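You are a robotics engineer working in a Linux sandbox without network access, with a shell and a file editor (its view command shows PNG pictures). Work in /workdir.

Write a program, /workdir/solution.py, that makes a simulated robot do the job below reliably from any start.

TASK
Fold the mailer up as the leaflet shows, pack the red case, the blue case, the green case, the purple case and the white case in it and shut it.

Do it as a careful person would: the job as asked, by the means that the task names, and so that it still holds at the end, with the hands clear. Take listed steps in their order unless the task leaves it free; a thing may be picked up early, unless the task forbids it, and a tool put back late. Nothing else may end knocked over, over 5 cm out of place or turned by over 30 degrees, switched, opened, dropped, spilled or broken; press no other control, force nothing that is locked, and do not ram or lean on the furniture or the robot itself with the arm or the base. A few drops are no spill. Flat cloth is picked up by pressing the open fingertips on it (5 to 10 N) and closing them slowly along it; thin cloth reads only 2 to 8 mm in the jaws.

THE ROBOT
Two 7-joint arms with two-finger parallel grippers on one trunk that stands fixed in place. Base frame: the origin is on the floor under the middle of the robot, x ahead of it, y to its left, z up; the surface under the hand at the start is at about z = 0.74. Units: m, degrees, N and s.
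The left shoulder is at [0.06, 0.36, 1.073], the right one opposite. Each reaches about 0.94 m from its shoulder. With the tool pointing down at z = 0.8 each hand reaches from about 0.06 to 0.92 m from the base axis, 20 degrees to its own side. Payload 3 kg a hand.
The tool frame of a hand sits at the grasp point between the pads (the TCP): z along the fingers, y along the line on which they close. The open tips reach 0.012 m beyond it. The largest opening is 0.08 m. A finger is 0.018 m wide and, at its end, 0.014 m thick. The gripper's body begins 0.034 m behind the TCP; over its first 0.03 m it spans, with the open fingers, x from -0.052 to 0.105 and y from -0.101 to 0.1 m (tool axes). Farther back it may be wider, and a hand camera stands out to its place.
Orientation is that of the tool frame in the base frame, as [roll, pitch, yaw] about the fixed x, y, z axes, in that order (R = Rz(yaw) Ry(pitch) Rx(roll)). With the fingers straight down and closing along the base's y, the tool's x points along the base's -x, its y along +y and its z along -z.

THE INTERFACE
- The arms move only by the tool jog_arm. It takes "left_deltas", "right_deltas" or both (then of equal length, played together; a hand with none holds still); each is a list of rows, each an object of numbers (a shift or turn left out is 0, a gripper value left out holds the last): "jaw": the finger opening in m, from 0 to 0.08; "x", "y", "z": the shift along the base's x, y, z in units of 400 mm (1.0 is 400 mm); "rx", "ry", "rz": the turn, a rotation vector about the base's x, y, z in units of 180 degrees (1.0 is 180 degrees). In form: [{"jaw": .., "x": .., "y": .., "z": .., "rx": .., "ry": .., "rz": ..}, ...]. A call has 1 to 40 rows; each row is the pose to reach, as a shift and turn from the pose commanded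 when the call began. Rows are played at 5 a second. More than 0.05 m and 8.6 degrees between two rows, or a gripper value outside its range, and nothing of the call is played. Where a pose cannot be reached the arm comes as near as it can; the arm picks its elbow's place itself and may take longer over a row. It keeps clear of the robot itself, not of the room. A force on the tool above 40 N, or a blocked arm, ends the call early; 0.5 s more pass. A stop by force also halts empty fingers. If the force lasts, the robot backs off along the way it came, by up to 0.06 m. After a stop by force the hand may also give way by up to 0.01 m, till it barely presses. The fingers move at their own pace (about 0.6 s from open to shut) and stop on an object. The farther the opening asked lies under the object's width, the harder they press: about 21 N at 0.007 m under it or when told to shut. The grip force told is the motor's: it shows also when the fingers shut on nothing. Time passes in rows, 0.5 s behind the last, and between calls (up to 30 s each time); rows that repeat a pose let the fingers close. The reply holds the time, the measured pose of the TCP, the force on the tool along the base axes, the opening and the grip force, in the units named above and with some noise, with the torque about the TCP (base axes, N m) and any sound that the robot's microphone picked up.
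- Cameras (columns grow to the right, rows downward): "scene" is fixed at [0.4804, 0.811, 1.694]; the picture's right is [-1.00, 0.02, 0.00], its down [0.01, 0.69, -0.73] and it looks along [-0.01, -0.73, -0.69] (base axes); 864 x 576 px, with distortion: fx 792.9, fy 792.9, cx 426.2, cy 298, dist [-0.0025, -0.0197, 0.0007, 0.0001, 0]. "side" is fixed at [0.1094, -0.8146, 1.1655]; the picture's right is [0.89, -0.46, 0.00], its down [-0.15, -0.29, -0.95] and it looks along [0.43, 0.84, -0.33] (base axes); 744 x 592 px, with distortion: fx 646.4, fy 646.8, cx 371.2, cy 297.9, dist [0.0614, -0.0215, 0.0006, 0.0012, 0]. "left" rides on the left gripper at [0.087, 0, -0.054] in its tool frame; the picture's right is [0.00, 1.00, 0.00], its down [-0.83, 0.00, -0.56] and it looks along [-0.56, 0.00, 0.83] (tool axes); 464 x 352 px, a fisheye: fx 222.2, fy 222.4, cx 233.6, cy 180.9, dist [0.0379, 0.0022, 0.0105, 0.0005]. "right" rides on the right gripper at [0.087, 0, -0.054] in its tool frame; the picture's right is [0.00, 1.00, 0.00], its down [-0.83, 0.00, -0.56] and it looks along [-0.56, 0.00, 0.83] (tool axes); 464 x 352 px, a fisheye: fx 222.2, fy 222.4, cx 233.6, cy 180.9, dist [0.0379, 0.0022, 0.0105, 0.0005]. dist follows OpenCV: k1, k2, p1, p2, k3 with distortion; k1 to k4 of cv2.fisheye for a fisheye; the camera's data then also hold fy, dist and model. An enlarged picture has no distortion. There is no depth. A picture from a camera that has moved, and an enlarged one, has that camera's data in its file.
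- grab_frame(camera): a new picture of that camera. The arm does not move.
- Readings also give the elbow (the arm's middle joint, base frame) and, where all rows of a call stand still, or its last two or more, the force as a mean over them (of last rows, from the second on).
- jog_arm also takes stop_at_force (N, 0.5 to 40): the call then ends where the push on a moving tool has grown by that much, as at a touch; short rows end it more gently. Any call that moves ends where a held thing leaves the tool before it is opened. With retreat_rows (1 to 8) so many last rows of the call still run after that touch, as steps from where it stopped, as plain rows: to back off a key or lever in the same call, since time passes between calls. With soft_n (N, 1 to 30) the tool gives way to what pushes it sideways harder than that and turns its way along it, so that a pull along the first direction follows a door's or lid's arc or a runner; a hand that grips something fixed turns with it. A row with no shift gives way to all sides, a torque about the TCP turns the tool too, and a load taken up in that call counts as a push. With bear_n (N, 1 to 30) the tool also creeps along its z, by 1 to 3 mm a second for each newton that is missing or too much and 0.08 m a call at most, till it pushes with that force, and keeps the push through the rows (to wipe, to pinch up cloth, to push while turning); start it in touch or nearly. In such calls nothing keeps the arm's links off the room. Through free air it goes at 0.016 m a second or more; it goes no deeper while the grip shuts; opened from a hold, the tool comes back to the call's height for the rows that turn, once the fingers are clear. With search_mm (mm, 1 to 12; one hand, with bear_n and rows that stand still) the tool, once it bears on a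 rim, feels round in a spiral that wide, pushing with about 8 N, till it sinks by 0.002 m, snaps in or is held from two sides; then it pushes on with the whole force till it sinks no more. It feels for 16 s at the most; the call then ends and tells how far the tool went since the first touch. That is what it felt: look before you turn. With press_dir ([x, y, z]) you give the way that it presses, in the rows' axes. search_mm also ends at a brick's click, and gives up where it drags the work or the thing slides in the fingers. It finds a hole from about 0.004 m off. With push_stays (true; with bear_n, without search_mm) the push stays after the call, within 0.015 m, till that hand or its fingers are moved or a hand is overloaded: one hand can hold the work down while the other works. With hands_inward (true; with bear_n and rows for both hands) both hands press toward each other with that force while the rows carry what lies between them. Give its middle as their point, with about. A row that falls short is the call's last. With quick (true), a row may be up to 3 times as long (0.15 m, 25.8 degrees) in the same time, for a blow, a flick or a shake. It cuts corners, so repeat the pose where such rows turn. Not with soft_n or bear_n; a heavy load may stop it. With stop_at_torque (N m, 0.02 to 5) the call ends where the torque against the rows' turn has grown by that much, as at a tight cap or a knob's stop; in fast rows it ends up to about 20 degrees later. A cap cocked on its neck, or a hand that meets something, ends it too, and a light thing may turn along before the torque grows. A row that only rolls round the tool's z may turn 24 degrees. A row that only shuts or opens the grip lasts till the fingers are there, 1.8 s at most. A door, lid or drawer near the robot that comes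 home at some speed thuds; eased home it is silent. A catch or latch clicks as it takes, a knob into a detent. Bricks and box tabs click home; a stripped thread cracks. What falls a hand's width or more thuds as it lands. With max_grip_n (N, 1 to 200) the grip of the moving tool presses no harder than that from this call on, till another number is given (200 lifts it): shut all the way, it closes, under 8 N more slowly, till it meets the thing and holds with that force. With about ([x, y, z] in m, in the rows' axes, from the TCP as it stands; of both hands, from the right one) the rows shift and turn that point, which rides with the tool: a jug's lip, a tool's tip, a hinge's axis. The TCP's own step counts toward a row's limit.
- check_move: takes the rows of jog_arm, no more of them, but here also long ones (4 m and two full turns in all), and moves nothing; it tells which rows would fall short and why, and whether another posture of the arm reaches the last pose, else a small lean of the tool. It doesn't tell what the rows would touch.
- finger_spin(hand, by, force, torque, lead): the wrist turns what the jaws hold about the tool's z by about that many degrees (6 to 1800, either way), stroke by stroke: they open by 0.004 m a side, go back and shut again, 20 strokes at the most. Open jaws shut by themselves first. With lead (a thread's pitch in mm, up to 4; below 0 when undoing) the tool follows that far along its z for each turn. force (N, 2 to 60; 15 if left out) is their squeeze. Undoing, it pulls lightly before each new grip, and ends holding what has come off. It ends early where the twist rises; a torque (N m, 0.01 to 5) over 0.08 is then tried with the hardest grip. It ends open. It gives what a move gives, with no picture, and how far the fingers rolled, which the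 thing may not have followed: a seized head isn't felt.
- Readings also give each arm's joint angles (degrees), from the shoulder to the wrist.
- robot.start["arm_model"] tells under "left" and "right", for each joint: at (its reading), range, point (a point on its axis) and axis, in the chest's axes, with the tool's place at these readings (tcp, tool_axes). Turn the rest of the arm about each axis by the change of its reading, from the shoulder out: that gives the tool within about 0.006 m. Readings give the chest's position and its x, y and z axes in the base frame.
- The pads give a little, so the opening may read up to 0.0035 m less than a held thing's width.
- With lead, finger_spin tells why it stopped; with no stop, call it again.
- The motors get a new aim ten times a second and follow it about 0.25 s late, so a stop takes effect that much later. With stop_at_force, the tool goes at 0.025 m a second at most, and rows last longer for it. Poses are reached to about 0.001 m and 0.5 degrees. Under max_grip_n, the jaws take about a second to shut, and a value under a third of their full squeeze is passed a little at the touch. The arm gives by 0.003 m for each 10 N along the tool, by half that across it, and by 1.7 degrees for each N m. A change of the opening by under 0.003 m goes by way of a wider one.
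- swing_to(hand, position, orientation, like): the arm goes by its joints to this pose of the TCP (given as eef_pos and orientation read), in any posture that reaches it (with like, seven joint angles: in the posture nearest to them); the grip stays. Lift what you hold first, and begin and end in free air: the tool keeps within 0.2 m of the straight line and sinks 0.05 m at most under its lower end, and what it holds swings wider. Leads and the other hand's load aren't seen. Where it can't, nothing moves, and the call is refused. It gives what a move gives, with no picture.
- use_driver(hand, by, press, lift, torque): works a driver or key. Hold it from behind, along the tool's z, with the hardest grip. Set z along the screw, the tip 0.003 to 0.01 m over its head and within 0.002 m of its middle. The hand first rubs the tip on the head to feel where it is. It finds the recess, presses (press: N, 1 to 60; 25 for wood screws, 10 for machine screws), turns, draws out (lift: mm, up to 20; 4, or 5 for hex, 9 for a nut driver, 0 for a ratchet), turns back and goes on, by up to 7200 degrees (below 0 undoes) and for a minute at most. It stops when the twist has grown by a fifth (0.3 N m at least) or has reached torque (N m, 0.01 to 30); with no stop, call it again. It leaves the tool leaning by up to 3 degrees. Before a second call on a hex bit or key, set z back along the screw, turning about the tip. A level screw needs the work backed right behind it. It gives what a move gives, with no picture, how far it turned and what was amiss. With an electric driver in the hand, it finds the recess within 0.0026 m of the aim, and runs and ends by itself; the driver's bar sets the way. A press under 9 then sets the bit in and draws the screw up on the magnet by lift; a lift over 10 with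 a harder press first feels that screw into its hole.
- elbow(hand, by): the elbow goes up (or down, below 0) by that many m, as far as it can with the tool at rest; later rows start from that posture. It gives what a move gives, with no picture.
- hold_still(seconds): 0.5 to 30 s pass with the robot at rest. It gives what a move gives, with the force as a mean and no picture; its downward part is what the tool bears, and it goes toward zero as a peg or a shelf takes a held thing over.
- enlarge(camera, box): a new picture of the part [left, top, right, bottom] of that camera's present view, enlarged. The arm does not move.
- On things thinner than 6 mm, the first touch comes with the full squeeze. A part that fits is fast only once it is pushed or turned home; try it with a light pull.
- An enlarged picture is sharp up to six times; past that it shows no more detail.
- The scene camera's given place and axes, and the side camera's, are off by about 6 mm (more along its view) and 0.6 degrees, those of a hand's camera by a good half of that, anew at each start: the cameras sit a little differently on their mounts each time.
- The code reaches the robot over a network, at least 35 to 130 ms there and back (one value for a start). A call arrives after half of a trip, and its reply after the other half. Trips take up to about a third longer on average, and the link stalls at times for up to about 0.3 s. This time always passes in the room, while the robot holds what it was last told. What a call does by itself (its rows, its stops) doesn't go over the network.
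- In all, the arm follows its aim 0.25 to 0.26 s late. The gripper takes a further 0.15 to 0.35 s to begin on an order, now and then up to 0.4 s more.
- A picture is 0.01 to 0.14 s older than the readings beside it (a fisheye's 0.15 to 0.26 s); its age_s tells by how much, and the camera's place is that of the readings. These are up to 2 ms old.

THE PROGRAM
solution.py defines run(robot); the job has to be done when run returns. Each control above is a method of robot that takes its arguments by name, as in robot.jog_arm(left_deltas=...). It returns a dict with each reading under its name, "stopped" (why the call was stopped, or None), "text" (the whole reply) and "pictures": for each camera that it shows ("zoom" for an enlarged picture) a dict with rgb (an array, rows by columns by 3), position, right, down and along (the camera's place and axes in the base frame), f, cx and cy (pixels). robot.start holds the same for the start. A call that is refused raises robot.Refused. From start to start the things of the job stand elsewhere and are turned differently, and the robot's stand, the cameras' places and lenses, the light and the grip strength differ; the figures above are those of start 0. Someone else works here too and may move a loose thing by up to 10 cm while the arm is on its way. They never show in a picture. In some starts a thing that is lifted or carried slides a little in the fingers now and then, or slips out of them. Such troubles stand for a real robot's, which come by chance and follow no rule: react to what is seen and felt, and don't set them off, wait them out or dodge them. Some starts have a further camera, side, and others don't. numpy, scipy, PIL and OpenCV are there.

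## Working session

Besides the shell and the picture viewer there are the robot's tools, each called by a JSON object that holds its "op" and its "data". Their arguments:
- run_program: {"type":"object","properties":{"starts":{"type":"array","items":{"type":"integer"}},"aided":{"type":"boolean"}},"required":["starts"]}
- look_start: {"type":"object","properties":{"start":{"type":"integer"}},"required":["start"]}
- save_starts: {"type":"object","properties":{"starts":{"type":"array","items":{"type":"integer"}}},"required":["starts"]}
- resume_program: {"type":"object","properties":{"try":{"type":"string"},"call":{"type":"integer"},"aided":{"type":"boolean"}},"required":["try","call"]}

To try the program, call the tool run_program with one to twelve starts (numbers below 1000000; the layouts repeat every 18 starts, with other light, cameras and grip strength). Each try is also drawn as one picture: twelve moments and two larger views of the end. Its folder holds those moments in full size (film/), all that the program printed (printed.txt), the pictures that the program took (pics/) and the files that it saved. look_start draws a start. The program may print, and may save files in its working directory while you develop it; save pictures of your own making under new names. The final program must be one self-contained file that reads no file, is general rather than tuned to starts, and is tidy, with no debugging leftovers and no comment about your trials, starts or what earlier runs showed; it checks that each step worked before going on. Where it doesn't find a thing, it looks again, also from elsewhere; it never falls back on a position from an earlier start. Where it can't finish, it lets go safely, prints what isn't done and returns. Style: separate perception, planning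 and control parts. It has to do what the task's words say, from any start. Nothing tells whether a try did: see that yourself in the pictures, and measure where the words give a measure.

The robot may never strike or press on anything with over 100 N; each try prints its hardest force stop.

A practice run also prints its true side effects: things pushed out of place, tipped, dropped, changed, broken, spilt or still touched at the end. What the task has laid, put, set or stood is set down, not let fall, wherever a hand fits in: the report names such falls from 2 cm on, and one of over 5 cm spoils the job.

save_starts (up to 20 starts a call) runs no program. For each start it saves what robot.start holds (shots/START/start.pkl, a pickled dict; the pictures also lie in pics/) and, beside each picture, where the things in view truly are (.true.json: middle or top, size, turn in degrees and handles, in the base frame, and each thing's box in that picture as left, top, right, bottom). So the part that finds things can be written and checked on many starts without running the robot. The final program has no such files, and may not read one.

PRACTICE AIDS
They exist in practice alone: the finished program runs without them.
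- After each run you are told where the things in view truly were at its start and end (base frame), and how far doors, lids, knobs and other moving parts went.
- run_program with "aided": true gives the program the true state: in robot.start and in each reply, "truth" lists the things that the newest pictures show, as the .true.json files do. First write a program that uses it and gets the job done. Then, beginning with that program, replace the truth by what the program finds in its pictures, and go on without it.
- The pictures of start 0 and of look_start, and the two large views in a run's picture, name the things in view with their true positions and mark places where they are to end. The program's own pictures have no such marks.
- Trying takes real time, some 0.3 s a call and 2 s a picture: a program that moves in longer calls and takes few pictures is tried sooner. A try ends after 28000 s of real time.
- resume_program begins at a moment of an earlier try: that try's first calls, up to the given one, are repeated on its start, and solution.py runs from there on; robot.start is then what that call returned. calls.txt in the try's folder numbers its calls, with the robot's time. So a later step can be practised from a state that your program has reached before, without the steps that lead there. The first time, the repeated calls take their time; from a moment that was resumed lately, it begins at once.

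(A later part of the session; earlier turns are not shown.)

```bash
cd /workdir; cat src/c_plan.py
```

```text
# ======================================================================================================================
# Planning
# ======================================================================================================================

TIP = 12.2                      # from the TCP to the fingertips
FINGER_WIDTH, FINGER_DEPTH = 18.4, 14.7
SHOULDER = {'left': vec(60, 360), 'right': vec(60, -360)}
AZIMUTH = {'left': 115.0, 'right': 245.0}       # middle of the directions in which a hand can point its camera side
AZIMUTH_RANGE = 130.0
REACH = 792.0                   # from the shoulder, fingers down
ELBOW_UP, ELBOW_OUT = 10.0, 70.0                # angles of the upper arm's joint; an elbow that is out keeps the wrists apart
TRAVEL_HEIGHT = 170.0
GRIP_HEIGHT = 22.0              # of the TCP over a case's bottom
CARRY_HEIGHT = GRIP_HEIGHT + 46
SLOTS = [(46, 27), (46, -17), (-46, 27), (-46, -17), (0, 5)]


@dataclass
class Pose:
    """Place and axes of a tool, and the opening to go with them (None keeps it)."""
    at: np.ndarray
    axes: np.ndarray
    jaw: float = None

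    def shifted(self, x=0.0, y=0.0, z=0.0):
        return replace(self, at=self.at + (x, y, z))

    def at_height(self, z):
        return replace(self, at=vec(*self.at[:2], z))

    def opened(self, jaw):
        return replace(self, jaw=jaw)


class Frame:
    """A frame on the table. A mirrored one lets either hand play the part that is written for the mailer's +x side."""

    def __init__(self, pose=(0, 0, 0), side=1):
        self.origin = vec(pose[0], pose[1], 0)
        self.turn, self.flip = rot('z', pose[2]) @ np.diag([side, 1, 1]), np.diag([1, side, 1])

    def to_table(self, pose):
        return Pose(self.origin + self.turn @ pose.at, self.turn @ pose.axes @ self.flip, pose.jaw)

    def from_table(self, pose):
        return Pose(self.turn.T @ (pose.at - self.origin), self.turn.T @ pose.axes @ self.flip, pose.jaw)


def tool(azimuth, lean=0.0, roll=0.0):
    """Fingers down with the camera toward `azimuth`; the hand leans toward its camera and rolls about that direction."""
    return rot('z', azimuth) @ np.diag([1.0, -1, -1]) @ rot('y', -lean) @ rot('x', roll)


def fingertip(point, axes, offset, jaw):
    """The pose that puts a spot at the end of the fingers (`offset` along the tool's x and y) on a point."""
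    return Pose(vec(*point) - axes @ (*offset, TIP), axes, jaw)


def blade(point, jaw=0.0):
    """Pushing with the narrow face of the shut fingers that looks away from the camera."""
    return fingertip(point, tool(0, -1, 0.6), (-FINGER_WIDTH / 2, 0), jaw)


def far_pad(point, roll, jaw):
    """Working with the pad of the finger on the lid's side; the hand stands beside the mailer."""
    return fingertip(point, tool(0, 0, roll), (0, -jaw / 2), jaw)


def near_pad(point, roll, jaw):
    return fingertip(point, tool(0, 0, roll), (0, jaw / 2), jaw)


def interpolate(hand, start, end, shares):
    """Poses between two others; the hand turns the way round that its wrist allows."""
    azimuths = [AZIMUTH[hand] + wrap(bearing(pose.axes[:, 0]) - AZIMUTH[hand]) for pose in (start, end)]
    first, last = (rot('z', -azimuth) @ pose.axes for azimuth, pose in zip(azimuths, (start, end)))
    tilt = Rotation.from_matrix(first.T @ last).as_rotvec()
    return [Pose(start.at + (end.at - start.at) * share,
                 rot('z', np.interp(share, (0, 1), azimuths)) @ first @ Rotation.from_rotvec(tilt * share).as_matrix(), end.jaw)
            for share in shares]


def angle_between(first, second):
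    return np.degrees(Rotation.from_matrix(first.axes.T @ second.axes).magnitude())


def rows_along(starts, paths, step, turn):
    """Cuts the hands' paths into equally many rows of at most `step` mm and `turn` degrees."""
    rows, last = {hand: [] for hand in paths}, dict(starts)
    for k in range(max(map(len, paths.values()))):
        goals = {hand: path[min(k, len(path) - 1)] for hand, path in paths.items()}
        count = 1
        for hand, goal in goals.items():
            quarters = interpolate(hand, last[hand], goal, np.linspace(0, 1, 5))
            angle = 4 * max(map(angle_between, quarters, quarters[1:]))
            count = max(count, int(np.ceil(max(np.linalg.norm(goal.at - last[hand].at) / step, angle / turn) - 1e-6)))
        for hand, goal in goals.items():
            rows[hand] += interpolate(hand, last[hand], goal, np.arange(1, count + 1) / count)
        last = goals
    return rows


def steps(start, end, step):
    """Evenly spaced values after `start` up to `end`."""
    return np.linspace(start, end, int(np.ceil(abs(end - start) / step)) + 1)[1:]


# ---- Paths of the fingers on the card, in the mailer frame ----

def folding_tip(angle, length):
    """Distance from the hinge and height of a fingertip that holds a panel at an angle, 9 mm inside its free edge."""
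    if angle <= 90:
        out, height = (0, CARD / 2) + length * heading(angle) + CARD / 2 * heading(angle - 90)
        return vec(out, max(height - 9, 1.2))
    return (0, CARD / 2) + (length - 9) * heading(angle) + CARD / 2 * heading(angle - 90)


def ear_push(angle, end):
    """A corner of the shut fingers low against the front (end -1) or back (end 1) ear of a standing side; it rolls, not slides."""
    along, normal = heading(-90 - angle), heading(-angle)
    corner = vec(FINGER_WIDTH / 2 if angle > 90 else -FINGER_WIDTH / 2, FINGER_DEPTH)
    distance = np.interp(angle, (0, 25), (28, 39)) - FINGER_WIDTH * (angle > 90)
    x, y = (96.5, -53.5) + distance * along + CARD / 2 * normal - corner
    return fingertip((x, -end * y, 12), tool(0, 2), (0, 0), 0)


def front_point(wall, top, inner, distance):
    """(y, z) on the outer face of the inner wall, `distance` from its hinge, with the front's three folds at these angles."""
    point, direction = vec(-56.5, CARD / 2), 180
    for fold, length in (wall, 36.8), (top, 7.2), (inner, distance):
        direction -= fold
        point = point + length * heading(direction)
    return point + CARD / 2 * heading(direction + 90)


def front_push(wall, top, inner, force=0.0):
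    """The back of the far finger against the front, near its free edge, pressing along the front wall with that force."""
    upright = wall + top + inner > 90
    point = front_point(wall, top, inner, 26) + (2, 0) if upright else front_point(wall, top, inner, 37) + (1, -11)
    return fingertip((LEAD_X, *point + force * heading(-wall) / (1.3, 2.5)), tool(0, 0, np.interp(wall, (0, 60), (15, 10))), (0, -27), 28)


LEAD_X = 62.0                   # where along the mailer the leading hand works on the front wall and the lid
FLAP_HINGE, FLAP_LENGTH, FLAP_STAND = 197.3, 28.2, 40.0


def flap_pinch(point, squeeze=None, sink=0.0, give=0.0):
    """The near finger stands on the lid while the far pad is at a point (out from the flap's hinge, up)."""
    out, up = point
    raised = 13 if up > CARD else 0
    span = vec(out + FLAP_STAND + raised, up - CARD)
    jaw = np.linalg.norm(span) - raised
    pose = far_pad((40, FLAP_HINGE + out, up - sink), bearing(span), jaw)
    return Pose(pose.at, rot('x', give) @ pose.axes, None if squeeze is None else jaw - squeeze)


def flap_tip(angle):
    """Where the far pad's end has to be to hold the flap at an angle."""
    edge = point = (0, CARD / 2) + FLAP_LENGTH * heading(angle) + CARD / 2 * heading(angle - 90)
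    for _ in range(4):
        roll = bearing(point + (FLAP_STAND + 13, -CARD))
        point = edge - 9 * heading(max(angle, roll + 90))
        point[1] = max(point[1], 0.5)
    return point


def lid_point(wall, lid, short=0.0):
    """(y, z) on the lid's outer face, `short` of its nose, with the back wall and the lid folded by these angles."""
    return (56.5, CARD / 2) + 37.5 * heading(wall) + (103.3 - short) * heading(wall + lid) + CARD / 2 * heading(wall + lid - 90)


def nose_push(wall, lid, roll=0.0):
    """The far pad behind the lid's nose."""
    y, z = lid_point(wall, lid) - 2.5 * np.clip((80 - wall) / 50, 0, 1) * heading(wall + lid)
    return far_pad((LEAD_X, y, z - 11), roll, 80)


def lid_press(wall, gape, short, roll=0.0, jaw=80.0, sink=0.0):
    """The far pad's end on the lid, which stands `gape` degrees open."""
    y, z = lid_point(wall, 180 - gape - wall, short)
    return far_pad((LEAD_X, y, z - sink), roll, jaw)


def nose_press(gape, lift=0.0):
    """The helping hand's shut fingers on the lid's nose."""
    y, z = lid_point(90, 90 - gape)
    return Pose(vec(-78, y, z + TIP + lift), tool(180, 6), 0)


def tucking_grip(gape, flap, distance, short, squeeze, sink):
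    """The far pad's end on the lid and the near pad on the flap, which is folded by `flap`, `distance` from its hinge."""
    lid = 180 - gape
    on_lid = lid_point(90, 90 - gape, short) - (0, sink)
    on_flap = lid_point(90, 90 - gape) - CARD / 2 * heading(lid - 90) + min(distance, FLAP_LENGTH) * heading(lid + flap)
    span, past = on_lid - on_flap - CARD / 2 * heading(lid + flap - 90), max(0, distance - FLAP_LENGTH)
    jaw = np.sqrt(span @ span - past ** 2)
    return far_pad((LEAD_X, *on_lid), bearing(span) + bearing((jaw, past)), jaw).opened(None if squeeze is None else jaw - squeeze)


# ---- Room on the table ----

SIDES_ROOM, EARS_ROOM = rectangle(-165, 165, -32, 32), rectangle(-142, 142, -114, 114)
STATION_ROOM = mirrored([(118, -140), (118, 95), (160, 112), (160, 198), (90, 262)])
PIVOT = vec(0, 43)              # middle of the flat blank
FINGER_PRINT = np.array([(x, s * y) for x in (-11, 0, 11) for y in (26, 37, 48) for s in (1, -1)])
HAND_PRINT = np.array([(x, y) for x in (-36, 0, 36) for y in (-101, -50, 50, 101)] + [(x, y) for x in (-52, 70, 105) for y in (-50, 0, 50)])


def clearance(grid, mask):
    """Distance of each cell from the marked ones."""
    return ndimage.distance_transform_edt(~mask) * grid.cell if mask.any() else np.full(grid.shape, 1000.0)


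def stretch(hand, points):
    return np.linalg.norm(points - SHOULDER[hand], axis=-1)


def hand_at(pose, side):
    """The hand that is on this side of a mailer."""
    return 'left' if side * heading(pose[2])[1] > 0 else 'right'


def other_hand(hand):
    return 'left' if hand == 'right' else 'right'


def lead_side(pose):
    """The side of the mailer whose hand reaches the flap more easily."""
    return min((1, -1), key=lambda side: stretch(hand_at(pose, side), placed((40 * side, 210), pose)))


def choose_station(table, mailer):
    """A pose at the near edge, with the mailer's front hanging over it and room for the hands on both sides."""
    room = clearance(table.grid, ~table.free & (table.depth(table.grid.points) > 15))
    outline = np.concatenate([np.linspace(a, b, 6) for a, b in zip(STATION_ROOM[1:-2], STATION_ROOM[2:-1])])

    def cost(pose):
        cramped = np.clip(95 - table.grid.value(room, placed(outline, pose)), 0, None).mean()
        needs = [(side, (65 * side, 155)) for side in (1, -1)] + [(lead_side(pose), (40 * lead_side(pose), 200))]
        farthest = max(stretch(hand_at(pose, side), placed(point, pose)) for side, point in needs)
        return cramped + max(0, farthest - REACH + 15) + 0.03 * np.linalg.norm(pose[:2] - mailer.pose[:2])

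    inward = table.edge[2]
    return min((vec(*placed((85, along), table.edge), inward - 90) for along in np.arange(-250, 251, 5)), key=cost)


@dataclass
class Slide:
    """How a hand that pinches a side wall moves the mailer."""
    hand: str
    grip: Pose              # in the mailer frame
    poses: list             # of the mailer

    def swept(self, mailer):
        return [faces[0] for pose in self.poses for faces in mailer.moved(pose).faces().values()]


def plan_slide(start, goal):
    """The mailer turns about its middle while that goes straight; the hand is the one whose wrist allows the turn."""
    options = []
    ends = np.array([placed(PIVOT, start), placed(PIVOT, goal)])
    for turn in wrap(goal[2] - start[2]) + vec(0, 360, -360):
        for hand, side, azimuth in itertools.product(SHOULDER, (1, -1), (90, -90)):
            first = wrap(start[2] + azimuth - AZIMUTH[hand])
            twist = max(abs(first), abs(first + turn))
            farthest = max(stretch(hand, placed((96.5 * side, 0), pose)) for pose in (start, goal))
            cost = abs(turn) + 0.2 * farthest + 0.3 * abs(wrap(goal[2] + azimuth - 180)) + 20 * max(0, twist - AZIMUTH_RANGE)
            options.append((cost, turn, hand, side, azimuth))
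    _, turn, hand, side, azimuth = min(options)
    poses = []
    for share in steps(0, 1, 1 / max(abs(turn) / 5, np.linalg.norm(ends[1] - ends[0]) / 12, 1)):
        yaw = start[2] + turn * share
        poses.append(vec(*placed(-PIVOT, (*(ends[0] + (ends[1] - ends[0]) * share), yaw)), yaw))
    return Slide(hand, Pose(vec(98 * side, 0, 28), tool(azimuth)), poses)


class Obstacles:
    """What a hand that grips a case has to keep clear of."""

    def __init__(self, table, mailer, cases):
        self.grid = grid = table.grid
        faces = [face for pair in mailer.faces().values() for face in pair]
        self.low = clearance(grid, grid.mask([face for face in faces if face[:, 2].max() > 9] + [case.outline() for case in cases]))
        self.tall = clearance(grid, grid.mask([face for face in faces if face[:, 2].max() > 50]))
        self.unknown = ndimage.gaussian_filter((~table.free & (table.depth(grid.points) > 15)).astype(float), 3)

    def crowding(self, place, azimuth):
        fingers, hand = (placed(points, (*place, azimuth)) for points in (FINGER_PRINT, HAND_PRINT))
        value = self.grid.value
        return (60 * np.clip(5 - value(self.low, fingers), 0, None).mean() + 150 * value(self.unknown, fingers).mean()
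                + 60 * np.clip(10 - value(self.tall, hand), 0, None).mean() + 60 * value(self.unknown, hand).mean())


@dataclass
class Grasp:
    hand: str
    azimuth: float
    lean: float

    def pose(self, place, height, jaw=None):
        return Pose(vec(*place[:2], height), tool(self.azimuth, self.lean), jaw)


def choose_grasp(case, obstacles, hands=tuple(SHOULDER)):
    """The least crowded way to grip a case, and its cost. Beyond its reach a hand leans back toward its shoulder."""
    options = []
    place = case.pose[:2]
    for hand, azimuth in itertools.product(hands, case.pose[2] + vec(0, 90, 180, 270)):
        distance = stretch(hand, place)
        gain = 3 * max(heading(azimuth) @ (SHOULDER[hand] - place) / distance, 0.01)
        lean = max(0, distance - REACH) / gain
        twist = abs(wrap(azimuth - AZIMUTH[hand]))
        cost = (obstacles.crowding(place, azimuth) + 0.1 * distance + 0.08 * abs(wrap(azimuth - 180))
                + 3 * lean + 50 * max(0, lean - 15) + 20 * max(0, twist - AZIMUTH_RANGE))
        options.append((cost, Grasp(hand, azimuth, min(lean, 15))))
    return min(options, key=lambda option: option[0])[::-1]


def choose_parking(table, case, hand, obstacles, reserved):
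    """A place near a case that the work will not need, and the grasp in which to set it down; None if there is none."""
    grid = table.grid
    good = (clearance(grid, ~table.free) > 28) & (reserved > 34) & (obstacles.low > 45) & (stretch(hand, grid.points) < REACH - 25)
    spots = grid.points[::3, ::3][good[::3, ::3]]
    spots = spots[np.argsort(np.linalg.norm(spots - case.pose[:2], axis=1))[:300]]

    def cost(option):
        spot, azimuth = option
        return (obstacles.crowding(spot, azimuth) + 0.1 * np.linalg.norm(spot - case.pose[:2])
                + 0.4 * (max(0, 70 - grid.value(obstacles.low, spot[None])[0]) + max(0, 50 - grid.value(reserved, spot[None])[0])))

    azimuths = table.edge[2] + vec(180, 90 if hand == 'left' else 270)
    return min(itertools.product(spots, azimuths), key=cost, default=None)


def way_round_lid(mailer, place):
    """Points on the way from a place to the open mailer that keep a low hand clear of the raised lid."""
    x, y = Frame(mailer.pose).from_table(Pose(vec(*place[:2], 0), np.eye(3))).at[:2]
    lane = np.copysign(165, x)
    points = [(lane, y)] * int(abs(x) < 165 and y > 60) + [(lane, 20)] * int(y > 30)
    return [placed(point, mailer.pose) for point in points]
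```

```bash
cd /workdir; cat src/d_ctrl.py
```

```text
# ======================================================================================================================
# Control
# ======================================================================================================================

class Hitch(Exception):
    """A move did not go as planned."""


class Arms:
    """The robot's arms and hand cameras, in the table frame."""

    def __init__(self, robot):
        self.robot, self.readings = robot, robot.start
        self.aims = {hand: self.measured(hand) for hand in SHOULDER}
        self.mounts = {hand: np.zeros(6) for hand in SHOULDER}
        self.greys = {}
        self.clicks = 0
        self.pinned = None      # the hand that holds the mailer down, the mailer's frame and that frame's place from the hand

    def measured(self, hand):
        axes = Rotation.from_euler('xyz', self.readings[f'{hand}_orientation'], degrees=True).as_matrix()
        return Pose(np.array(self.readings[f'{hand}_eef_pos']) * 1000 - TABLE_Z * UP, axes)

    def force(self, hand):
        return np.array(self.readings.get(f'{hand}_mean force', self.readings[f'{hand}_wrist_force']))

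    def opening(self, hand):
        return self.readings[f'{hand}_opening'] * 1000

    def wait(self, seconds):
        self.readings = self.robot.hold_still(seconds=seconds)

    def view(self, hand):
        picture = self.robot.grab_frame(camera=hand)['pictures'][hand]
        view = View(hand, picture, self.opening(hand), self.mounts[hand], self.greys.get(hand))
        self.greys[hand] = view.grey
        return view

    def swing_elbow(self, hand, swivel):
        """In free air, swings an elbow outward to this angle of the upper arm's joint."""
        turn, pitch, before, elbow, forearm, wrist, flange = self.readings[f'{hand}_joint angles']
        twist = 0.6 * (ELBOW_UP - swivel)
        like = [turn + before - swivel, max(pitch, 0.4 * swivel), swivel, elbow, twist, wrist, flange + 0.7 * (forearm - twist)]
        with suppress(self.robot.Refused):
            self.readings = self.robot.swing_to(hand=hand, position=self.readings[f'{hand}_eef_pos'],
                                                orientation=self.readings[f'{hand}_orientation'], like=like)
        self.aims[hand] = self.measured(hand)

    def raise_elbows(self):
        for hand in SHOULDER:
            if abs(self.readings[f'{hand}_joint angles'][2] - ELBOW_UP) > 35 and self.aims[hand].at[2] > TRAVEL_HEIGHT - 30:
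                self.swing_elbow(hand, ELBOW_UP)

    def _follow_pin(self, moved):
        """The mailer goes with the hand that holds it down, which yields a little."""
        if self.pinned:
            hand, frame, offset = self.pinned
            if hand in moved:
                self.pinned = None
            else:
                frame.origin[:2] = self.measured(hand).at[:2] + offset

    def _row(self, hand, pose):
        aim = self.aims[hand]
        turn = Rotation.from_matrix(pose.axes @ aim.axes.T).as_rotvec() / np.pi
        row = dict(zip(('x', 'y', 'z', 'rx', 'ry', 'rz'), map(float, (*(pose.at - aim.at) / 400, *turn))))
        return row if pose.jaw is None else {**row, 'jaw': float(np.clip(pose.jaw, 0, 80)) / 1000}

    def _note_aim(self, hand, poses, reply, touched_in, options):
        """Keeps track of the commanded pose, from which the next rows count."""
        measured = self.measured(hand)
        if touched_in:
            before, after = [self.aims[hand], *poses][touched_in - 1:touched_in + 1]
            way = (after.at - before.at) / (np.linalg.norm(after.at - before.at) + 1e-9)
            self.aims[hand] = Pose(after.at + way * (way @ (measured.at - after.at)), after.axes)
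        elif reply['stopped'] or 'out of reach' in reply['text']:
            self.aims[hand] = measured
        elif 'bear_n' in options:
            self.aims[hand] = poses[-1].at_height(measured.at[2] - 0.3 * self.force(hand)[2]).opened(None)
        else:
            self.aims[hand] = poses[-1].opened(None)

    def settle(self, hand, gain):
        """In free air, moves the noted aim part of the way to the measured pose, or all the way if that is far off."""
        aim, measured = self.aims[hand], self.measured(hand)
        self.aims[hand], = interpolate(hand, aim, measured, [1 if np.linalg.norm(aim.at - measured.at) > 5 else gain])

    def move(self, paths, step=40.0, turn=8.0, carrying=False, exact=True, **options):
        """Takes the hands along their paths. Tells whether a touch that was asked for ended the move."""
        rows = rows_along(self.aims, paths, step, turn)
        while all(rows.values()):
            deltas = {f'{hand}_deltas': [self._row(hand, pose) for pose in poses[:40]] for hand, poses in rows.items()}
            try:
                self.readings = reply = self.robot.jog_arm(**deltas, **options)
            except self.robot.Refused as refusal:
                raise Hitch(f'a move was refused: {refusal}') from refusal
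            text = reply['text']
            self.clicks += ''.join(re.findall(r'heard:.*', text)).count('click')
            stop = re.search(r'stopped in row (\d+)', text)
            played = int(stop[1]) if stop else 40
            touched = 'as much as was asked' in text
            for hand, poses in rows.items():
                self._note_aim(hand, poses[:40], reply, touched and min(played, len(poses)), options)
            self._follow_pin(() if 'bear_n' in options else paths)
            if touched:
                return True
            if reply['stopped'] and (carrying or 'held thing left' not in text):
                raise Hitch(reply['stopped'])
            shortfalls = re.findall(r'short by ([\d.]+) m and ([\d.]+)', text)
            if exact and any(float(m) > 0.005 or float(degrees) > 3 for m, degrees in shortfalls):
                raise Hitch('a pose was out of reach')
            rows = {hand: poses[played:] for hand, poses in rows.items()}
        return False

    def way_for(self, hand, poses):
        """Where the other hand has to go, if it is idle, to let this one pass through the poses."""
        other = other_hand(hand)
        idle, side = self.aims[other], np.sign(SHOULDER[other][1])
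        points = np.concatenate([np.linspace(a.at, b.at, 6) for a, b in zip([self.aims[hand], *poses], poses)])
        gap = 245 + 60 * max(abs(pose.axes[1, 1]) for pose in (*poses, idle))
        ahead = points[:, 0] - idle.at[0]
        needed = (side * points[:, 1] + np.sqrt(np.clip(gap ** 2 - 0.3 * ahead ** 2, 0, None))).max()
        if idle.at[2] < 75 or side * idle.at[1] > needed - 10:
            return {}
        return {other: Pose(vec(min(idle.at[0], 720), side * needed, 200), tool(90 * side))}

    def travel(self, goals):
        """Takes the hands up, across and down to poses in free air; one after the other where they might meet."""
        if len(goals) == 1:
            (hand, goal), = goals.items()
            goals = {**self.way_for(hand, [goal]), **goals}
        starts = {hand: self.aims[hand] for hand in goals}
        rises = {hand: max(0, TRAVEL_HEIGHT - start.at[2]) for hand, start in starts.items()}
        turns = [list(goals)]
        if len(goals) == 2:
            left, right = (np.linspace(starts[hand].at[:2], goals[hand].at[:2], 10) for hand in ('left', 'right'))
            gaps = np.linalg.norm(left - right, axis=1)
            if gaps[0] < 250:
                rises = dict.fromkeys(goals, max(rises.values()))
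            if gaps.min() < min(240, gaps[0] - 20, gaps[-1] - 20):
                left_first = np.linalg.norm(left[-1] - right[0]) > np.linalg.norm(right[-1] - left[0])
                turns = [[hand] for hand in sorted(goals, reverse=not left_first)]
        for hands in turns:
            self.move({hand: [starts[hand].shifted(z=rises[hand]), goals[hand].at_height(max(goals[hand].at[2], TRAVEL_HEIGHT)),
                              goals[hand], goals[hand]] for hand in hands}, exact=False)
        for hand, goal in goals.items():
            if np.linalg.norm(self.measured(hand).at - goal.at) > 12 or angle_between(self.measured(hand), goal) > 5:
                raise Hitch('a pose was out of reach')
            self.settle(hand, 0.25)


class Hand:
    """One hand, working in a frame."""

    def __init__(self, arms, name, frame=Frame()):
        self.arms, self.name, self.frame = arms, name, frame

    @property
    def aim(self):
        return self.frame.from_table(self.arms.aims[self.name])

    @property
    def measured(self):
        return self.frame.from_table(self.arms.measured(self.name))

    @property
    def force(self):
        return self.frame.turn.T @ self.arms.force(self.name)

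    @property
    def opening(self):
        return self.arms.opening(self.name)

    def path(self, poses):
        return {self.name: [self.frame.to_table(pose) for pose in poses]}

    def go(self, *poses, **options):
        return self.arms.move(self.path(poses), **options)

    def travel(self, pose):
        self.arms.travel({self.name: self.frame.to_table(pose)})

    def grip(self, jaw, **options):
        self.go(*[self.aim.opened(jaw)] * 3, **options)

    def lower(self, pose):
        """Comes down to a pose from above, feeling for anything in the way."""
        self.travel(pose.at_height(max(pose.at[2] + 20, 58)))
        if self.go(pose, step=5, stop_at_force=5):
            raise Hitch('something was in the way of the fingers')
        if np.linalg.norm(self.force) < 2:
            self.arms.settle(self.name, 0.4)

    def touch(self, pose):
        """Comes down on a surface that should stop the hand at this pose."""
        self.lower(pose.shifted(z=4.5))
        if not self.go(pose.shifted(z=-5), step=0.8, stop_at_force=2):
            raise Hitch('the fingers found nothing to stand on')

    def pin(self, pose, force):
        """Holds the work down till the hand is moved again."""
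        self.travel(pose.at_height(TRAVEL_HEIGHT))
        self.arms.swing_elbow(self.name, ELBOW_OUT)
        self.touch(pose)
        self.arms.pinned = self.name, self.frame, self.frame.origin[:2] - self.arms.measured(self.name).at[:2]
        self.go(*[self.aim] * 9, bear_n=force, push_stays=True, press_dir=[0, 0, -1])

    def pin_card(self, y, force, jaw=56):
        """The hand leans outward, away from the working one."""
        self.pin(fingertip((-72, y, CARD), tool(180, 8), (FINGER_WIDTH / 2, 0), jaw), force)


def pry_up(hand, hinge, y, length):
    """Presses on the free edge of a flat panel and lifts it by friction. Returns how far off its place the edge was."""
    hand.touch(blade((hinge + length + 5, y, 0.2)))
    pressing, advance = hand.aim.shifted(z=0.3), 8
    for _ in range(6):
        pressing = pressing.shifted(x=-advance)
        hand.go(*[pressing] * 3, step=1.2)
        if hand.force[0] > 11:
            break
        advance = min((13 - hand.force[0]) / 2.5, 4)
    else:
        raise Hitch('the finger did not meet the edge of the card')
    preload = hand.measured.at[0] - pressing.at[0]
    offset = hand.measured.at[0] - FINGER_WIDTH / 2 - hinge - length
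    arc = [(length - preload * (1 - angle / 125)) * heading(angle) for angle in (*range(1, 10), *np.arange(10, 51, 2.5))]
    hand.go(*[pressing.shifted(x=out + preload - length, z=up) for out, up in arc])
    hand.go(blade((hinge + length + 5 + offset, y, arc[-1][1] - 4)), step=8)
    return offset


def fold_panel(hand, hinge, y, length, angle, top, dwell):
    """Folds a panel that now stands at `angle` inward to `top` and holds it there, since the card springs back."""
    def holding(fold, gap):
        out, up = folding_tip(fold, length)
        return blade((hinge + out + gap, y, up))

    if angle < 14:
        hinge += pry_up(hand, hinge, y, length)
        hand.go(holding(15, 4.5).shifted(z=5), holding(15, 4.5).shifted(z=0.5), step=5)
    else:
        hand.lower(holding(15, 8).shifted(z=2))
    hand.go(*[holding(fold, -1.5) for fold in (*range(20, 101, 5), 100, 100)])
    if hand.force[0] < 1.2:
        hand.go(holding(60, 10))
        raise Hitch('the finger slipped over the edge of the card')
    hand.go(*[holding(fold, -1.5) for fold in steps(100, top, 5)])
    hand.arms.wait(dwell)
    hand.go(*[holding(fold, 2) for fold in steps(top, 70, 10)], holding(70, 8).shifted(z=25))


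def fold_ear(hand, end):
    beside = ear_push(0, end).shifted(x=17)
    hand.lower(beside.shifted(y=-55 * end))
    hand.go(beside, step=12)
    hand.go(*[ear_push(angle, end) for angle in np.linspace(0, 158, 22)])
    hand.arms.wait(4)
    hand.go(*[ear_push(angle, end) for angle in steps(158, 70, 16)], ear_push(70, end).shifted(z=50))


def right_side(hand):
    """Pushes a side, which gives way when its ears are folded, upright again."""
    hand.lower(blade((116, 0, 26)))
    hand.go(blade((94, 0, 26)), step=2, stop_at_force=3)
    hand.go(blade((108, 0, 26)), blade((108, 0, 50)))


def slide_mailer(arms, mailer, slide):
    hand = Hand(arms, slide.hand, Frame(mailer.pose))
    hand.lower(slide.grip.opened(26))
    hand.grip(0, max_grip_n=15)
    try:
        if hand.opening < 0.8:
            raise Hitch('the fingers missed the side wall')
        arms.move({slide.hand: [Frame(pose).to_table(slide.grip) for pose in slide.poses]}, carrying=True)
    finally:
        hand.grip(26)


def raise_front(hand, wall, top, inner):
    """Stands the overhanging front up from these folds and brings it over the ears, with a finger on either side of the wall."""
    start = front_push(wall, top, inner)
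    hand.lower(start.shifted(y=-12))
    if wall < 10:
        if not hand.go(start.shifted(y=6), step=0.8, stop_at_force=2):
            raise Hitch('the finger did not meet the front edge')
        shift, wall = hand.measured.at[1] - start.at[1] - 0.5, 36
        hand.go(*[front_push(fold, top + min(fold, 7), inner + min(fold, 5), np.interp(fold, (0, 6, 36), (4, 7, 0))).shifted(y=shift)
                  for fold in (*np.arange(0, 6, 0.8), *range(6, wall + 1, 2))])
    hand.go(*[front_push(fold, top + 8, inner + 5) for fold in steps(wall, 88, 3)])
    hand.arms.wait(5)
    for a in steps(top+8,86,20): hand.go(*[front_push(90, fold, inner + 6) for fold in steps(a-(78-top)/len(steps(top+8,86,20)), a, 3)])


def press_inner_wall(hand):
    """Slides down astride the front wall, which turns the inner wall down; eases off where that catches."""
    def astride(z, roll=0.0):
        return near_pad((LEAD_X, np.interp(z, (20, 32), (-57, -59.5)), z), roll, np.interp(z, (14, 28), (30, 34)))

    for _ in range(5):
        hand.go(*[astride(37, 17)] * 3, step=3, max_grip_n=19)
        for z in 32, 28, 24, 20, 14, 8, 5:
            hand.go(*[astride(z, np.interp(z, (28, 33), (0, 8)))] * 3, step=2)
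            if hand.force[2] > 14:
                break
        else:
            return
    raise Hitch('the inner wall would not go down')


def squeeze_front(hand):
    """Brings the inner wall up against the front wall."""
    for jaw in (26, 22, 18, 14): hand.go(*[near_pad((LEAD_X, -57.5, 5), 0, jaw)]*3)
    hand.go(*[Pose(vec(LEAD_X, -52.5, 20), tool(0), jaw) for jaw in (15, None)], step=2)
    hand.grip(0, max_grip_n=15)
    if not 7 < hand.opening < 12:
        raise Hitch('the inner wall did not come up against the front wall')


def latch_front(hand):
    """Pushes the squeezed walls down till their tabs click into the floor."""
    wall, clicks = hand.aim, hand.arms.clicks
    for z in 14, 12, 10, 8, 6, 4:
        hand.go(*[wall.at_height(z)] * 2, step=1)
        if hand.arms.clicks >= clicks + 2 or hand.force[2] > 26:
            break
    hand.go(wall.at_height(17), step=3)
    hand.grip(24)
    hand.go(*[Pose(vec(LEAD_X, -28, 22), tool(0), 80)] * 3, step=8)
    if hand.arms.clicks < clicks + 2:
        raise Hitch('the tabs did not click into the floor')


def hold_front_wall(hand, tilt):
    """Takes the mailer by its front wall and tips it forward, which lifts the lid's end off the table."""
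    wall = Pose(vec(-55, -53, 27), tool(180))
    hand.lower(wall.opened(30))
    hand.grip(0, max_grip_n=200)
    if not 6 < hand.opening < 13:
        hand.grip(30)
        raise Hitch('the fingers missed the front wall')
    tip_mailer(hand, tilt)


def tip_mailer(hand, tilt):
    foot = vec(-55, -58, 0)
    hand.go(Pose(foot + rot('x', tilt) @ (0, 5, 27), rot('x', tilt) @ tool(180)), turn=1.5)


def crease_flap(hand):
    """Pinches the flap up against a finger that stands on the lid."""
    preload, top = vec(-11.4, 0), 111
    hand.lower(flap_pinch((FLAP_LENGTH + 6, -8), 0, -10))
    hand.go(*[flap_pinch((FLAP_LENGTH, -8), 12, -10)] * 5, max_grip_n=15)
    hand.go(*[flap_pinch(preload + (FLAP_LENGTH - k, 9.5 * k - 8), None, 10 * k - 10) for k in steps(0, 1, 0.2)])
    hand.go(*[flap_pinch(preload + (FLAP_LENGTH - 1, 1.5), None, 8, 1.2)] * 2, step=2)
    path, jaw = [], 100
    for angle in range(21, top + 1, 3):
        pose = flap_pinch(preload + flap_tip(angle), np.interp(angle, (20, 45, 80), (6, 4, 1.5)), 8, 1.2)
        if pose.jaw < jaw - 3.2 or angle == top:
            jaw = pose.jaw
        path.append(pose.opened(jaw))
    hand.go(*path)
    hand.arms.wait(2)
    clear = preload + (0.9 * FLAP_LENGTH, 0.6 * FLAP_LENGTH)
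    hand.go(*[flap_pinch(preload + flap_tip(90), 0, 8, 1.2)] * 2, *[flap_pinch(clear, 0, 8, 1.2)] * 2)
    hand.go(flap_pinch(clear, None, -2), flap_pinch(clear, None, -60), step=15)


def raise_back_wall(lead, helper):
    """Lifts the lid by its nose till the back wall's fold is set; the helper holds the tipped mailer."""
    def lifting(wall):
        return nose_push(wall, min(13, wall), np.interp(wall, (3, 15), (-10, 0)))

    lead.lower(far_pad((LEAD_X, 212, 3), -10, 80))
    lead.go(far_pad((LEAD_X, 199, 3), -10, 80), *[lifting(wall) for wall in (4, 6, 8, 11, 14)], step=15)
    tip_mailer(helper, 0)
    lead.go(*[lifting(wall) for wall in (*steps(14, 66, 4), *steps(66, 20, 6))], far_pad((LEAD_X, 205, 130), 0, 80))


def lower_lid(lead, helper, wall):
    """Swings the lid over from where its back wall rests and leaves the lead holding it a little open."""
    helper.pin(fingertip((-85, -57.9, 39.6), tool(-90, 20), (-4.5, 0), 0), 20)
    lead.lower(nose_push(wall - 5, 0).shifted(y=12))
    lead.go(nose_push(wall - 5, 0), nose_push(wall, 0), nose_push(wall + 3, 5),
            *[nose_push(angle, 13) for angle in steps(wall + 4, 82, 4)])
    lead.go(*[lid_press(83, 85, 42)] * 2, step=6)
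    lead.go(*[lid_press(np.interp(gape, (70, 85), (90, 84)), gape, np.interp(gape, (62, 72, 85), (56, 45, 42)),
                        np.interp(gape, (62, 75), (-7, 0))) for gape in np.arange(82, 61, -2.5)])
    helper.go(helper.aim.shifted(z=18), helper.aim.shifted(y=-40, z=36), Pose(vec(-190, -20, 130), tool(180)), step=20)
    helper.go(Pose(vec(-190, 20, 190), tool(180, 6)), nose_press(70, 30), nose_press(70, 30))
    helper.arms.settle(helper.name, 0.5)
    helper.go(nose_press(70, 3), *[nose_press(gape) for gape in (67, 64, 61, 58)])
    gapes = steps(58, 24, 3)
    lead.arms.move({**helper.path([nose_press(gape) for gape in gapes]),
                    **lead.path([lid_press(90, gape, 52, np.interp(gape, (24, 40, 56), (-2, 0, -5)), sink=-2) for gape in gapes])})
    lead.go(*[lid_press(90, 24, 52, 0, sink=1)] * 2, step=4)
    helper.go(nose_press(24, 25), Pose(vec(-190, -20, 130), tool(180)))


def tuck_flap(hand):
    """Bends the flap under, leads it in behind the front wall and presses the lid home."""
    hand.go(lid_press(90, 24, 52, 4), step=4)
    for flap, squeeze in (62, 0), (74, 1), (86, 2), (96, 2), (104, 3):
        hand.go(*[tucking_grip(24, flap, 34, 52, squeeze, 1)] * 3, max_grip_n=200)
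    for gape, distance in (24, 29), (22, 25), (19, 22), (16, 19):
        hand.go(*[tucking_grip(gape, 104, distance, 52, None, 2)] * 2, turn=2)
    for gape, distance in (15, 18), (13, 17), (11, 15):
        hand.go(*[tucking_grip(gape, 104, distance, 57, 1, 3)] * 3, turn=2)
    hand.go(*[lid_press(90, 11, 57, 0, 64, 3)] * 3, turn=3)
    for gape in 7, 4, 1, -1:
        hand.go(*[lid_press(90, gape, 57, -6, 64, 3)] * 2, turn=3)
        if hand.force[2] > 13:
            break
    hand.go(far_pad((LEAD_X, 10, 60), -6, 64), step=5)


def set_down_case(hand, pose):
    """Lowers a held case, which should stand at this pose of the hand, till it bears on something, and lets go."""
    if not hand.go(pose.shifted(z=5), step=5, stop_at_force=3):
        hand.go(pose.shifted(z=-6), step=1, stop_at_force=2)
    hand.grip(44)
    hand.go(hand.aim.shifted(z=20), pose.at_height(85), pose.at_height(85), step=20)


def move_case(hand, start, way, goal):
    """Takes a case from one pose of the hand to another, low over the table. If that fails, it is put back."""
    def holding():
        return abs(hand.opening - CASE_WIDTH + 1) < 3.5

    if hand.go(start.shifted(z=22), start, step=5, stop_at_force=5):
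        raise Hitch('something was in the way of the fingers')
    hand.grip(0, max_grip_n=200)
    if not holding():
        hand.grip(52)
        raise Hitch('the fingers did not close on the case')
    try:
        hand.go(start.at_height(CARRY_HEIGHT), step=15, carrying=True)
        hand.go(*way, *[goal.at_height(CARRY_HEIGHT)] * 2, step=25, carrying=True)
    except Hitch:
        if holding():
            hand.go(hand.aim.at_height(CARRY_HEIGHT), start.at_height(CARRY_HEIGHT), step=25)
            set_down_case(hand, start)
        raise
    if not holding():
        raise Hitch('the case slipped out of the fingers')
    set_down_case(hand, goal)
```

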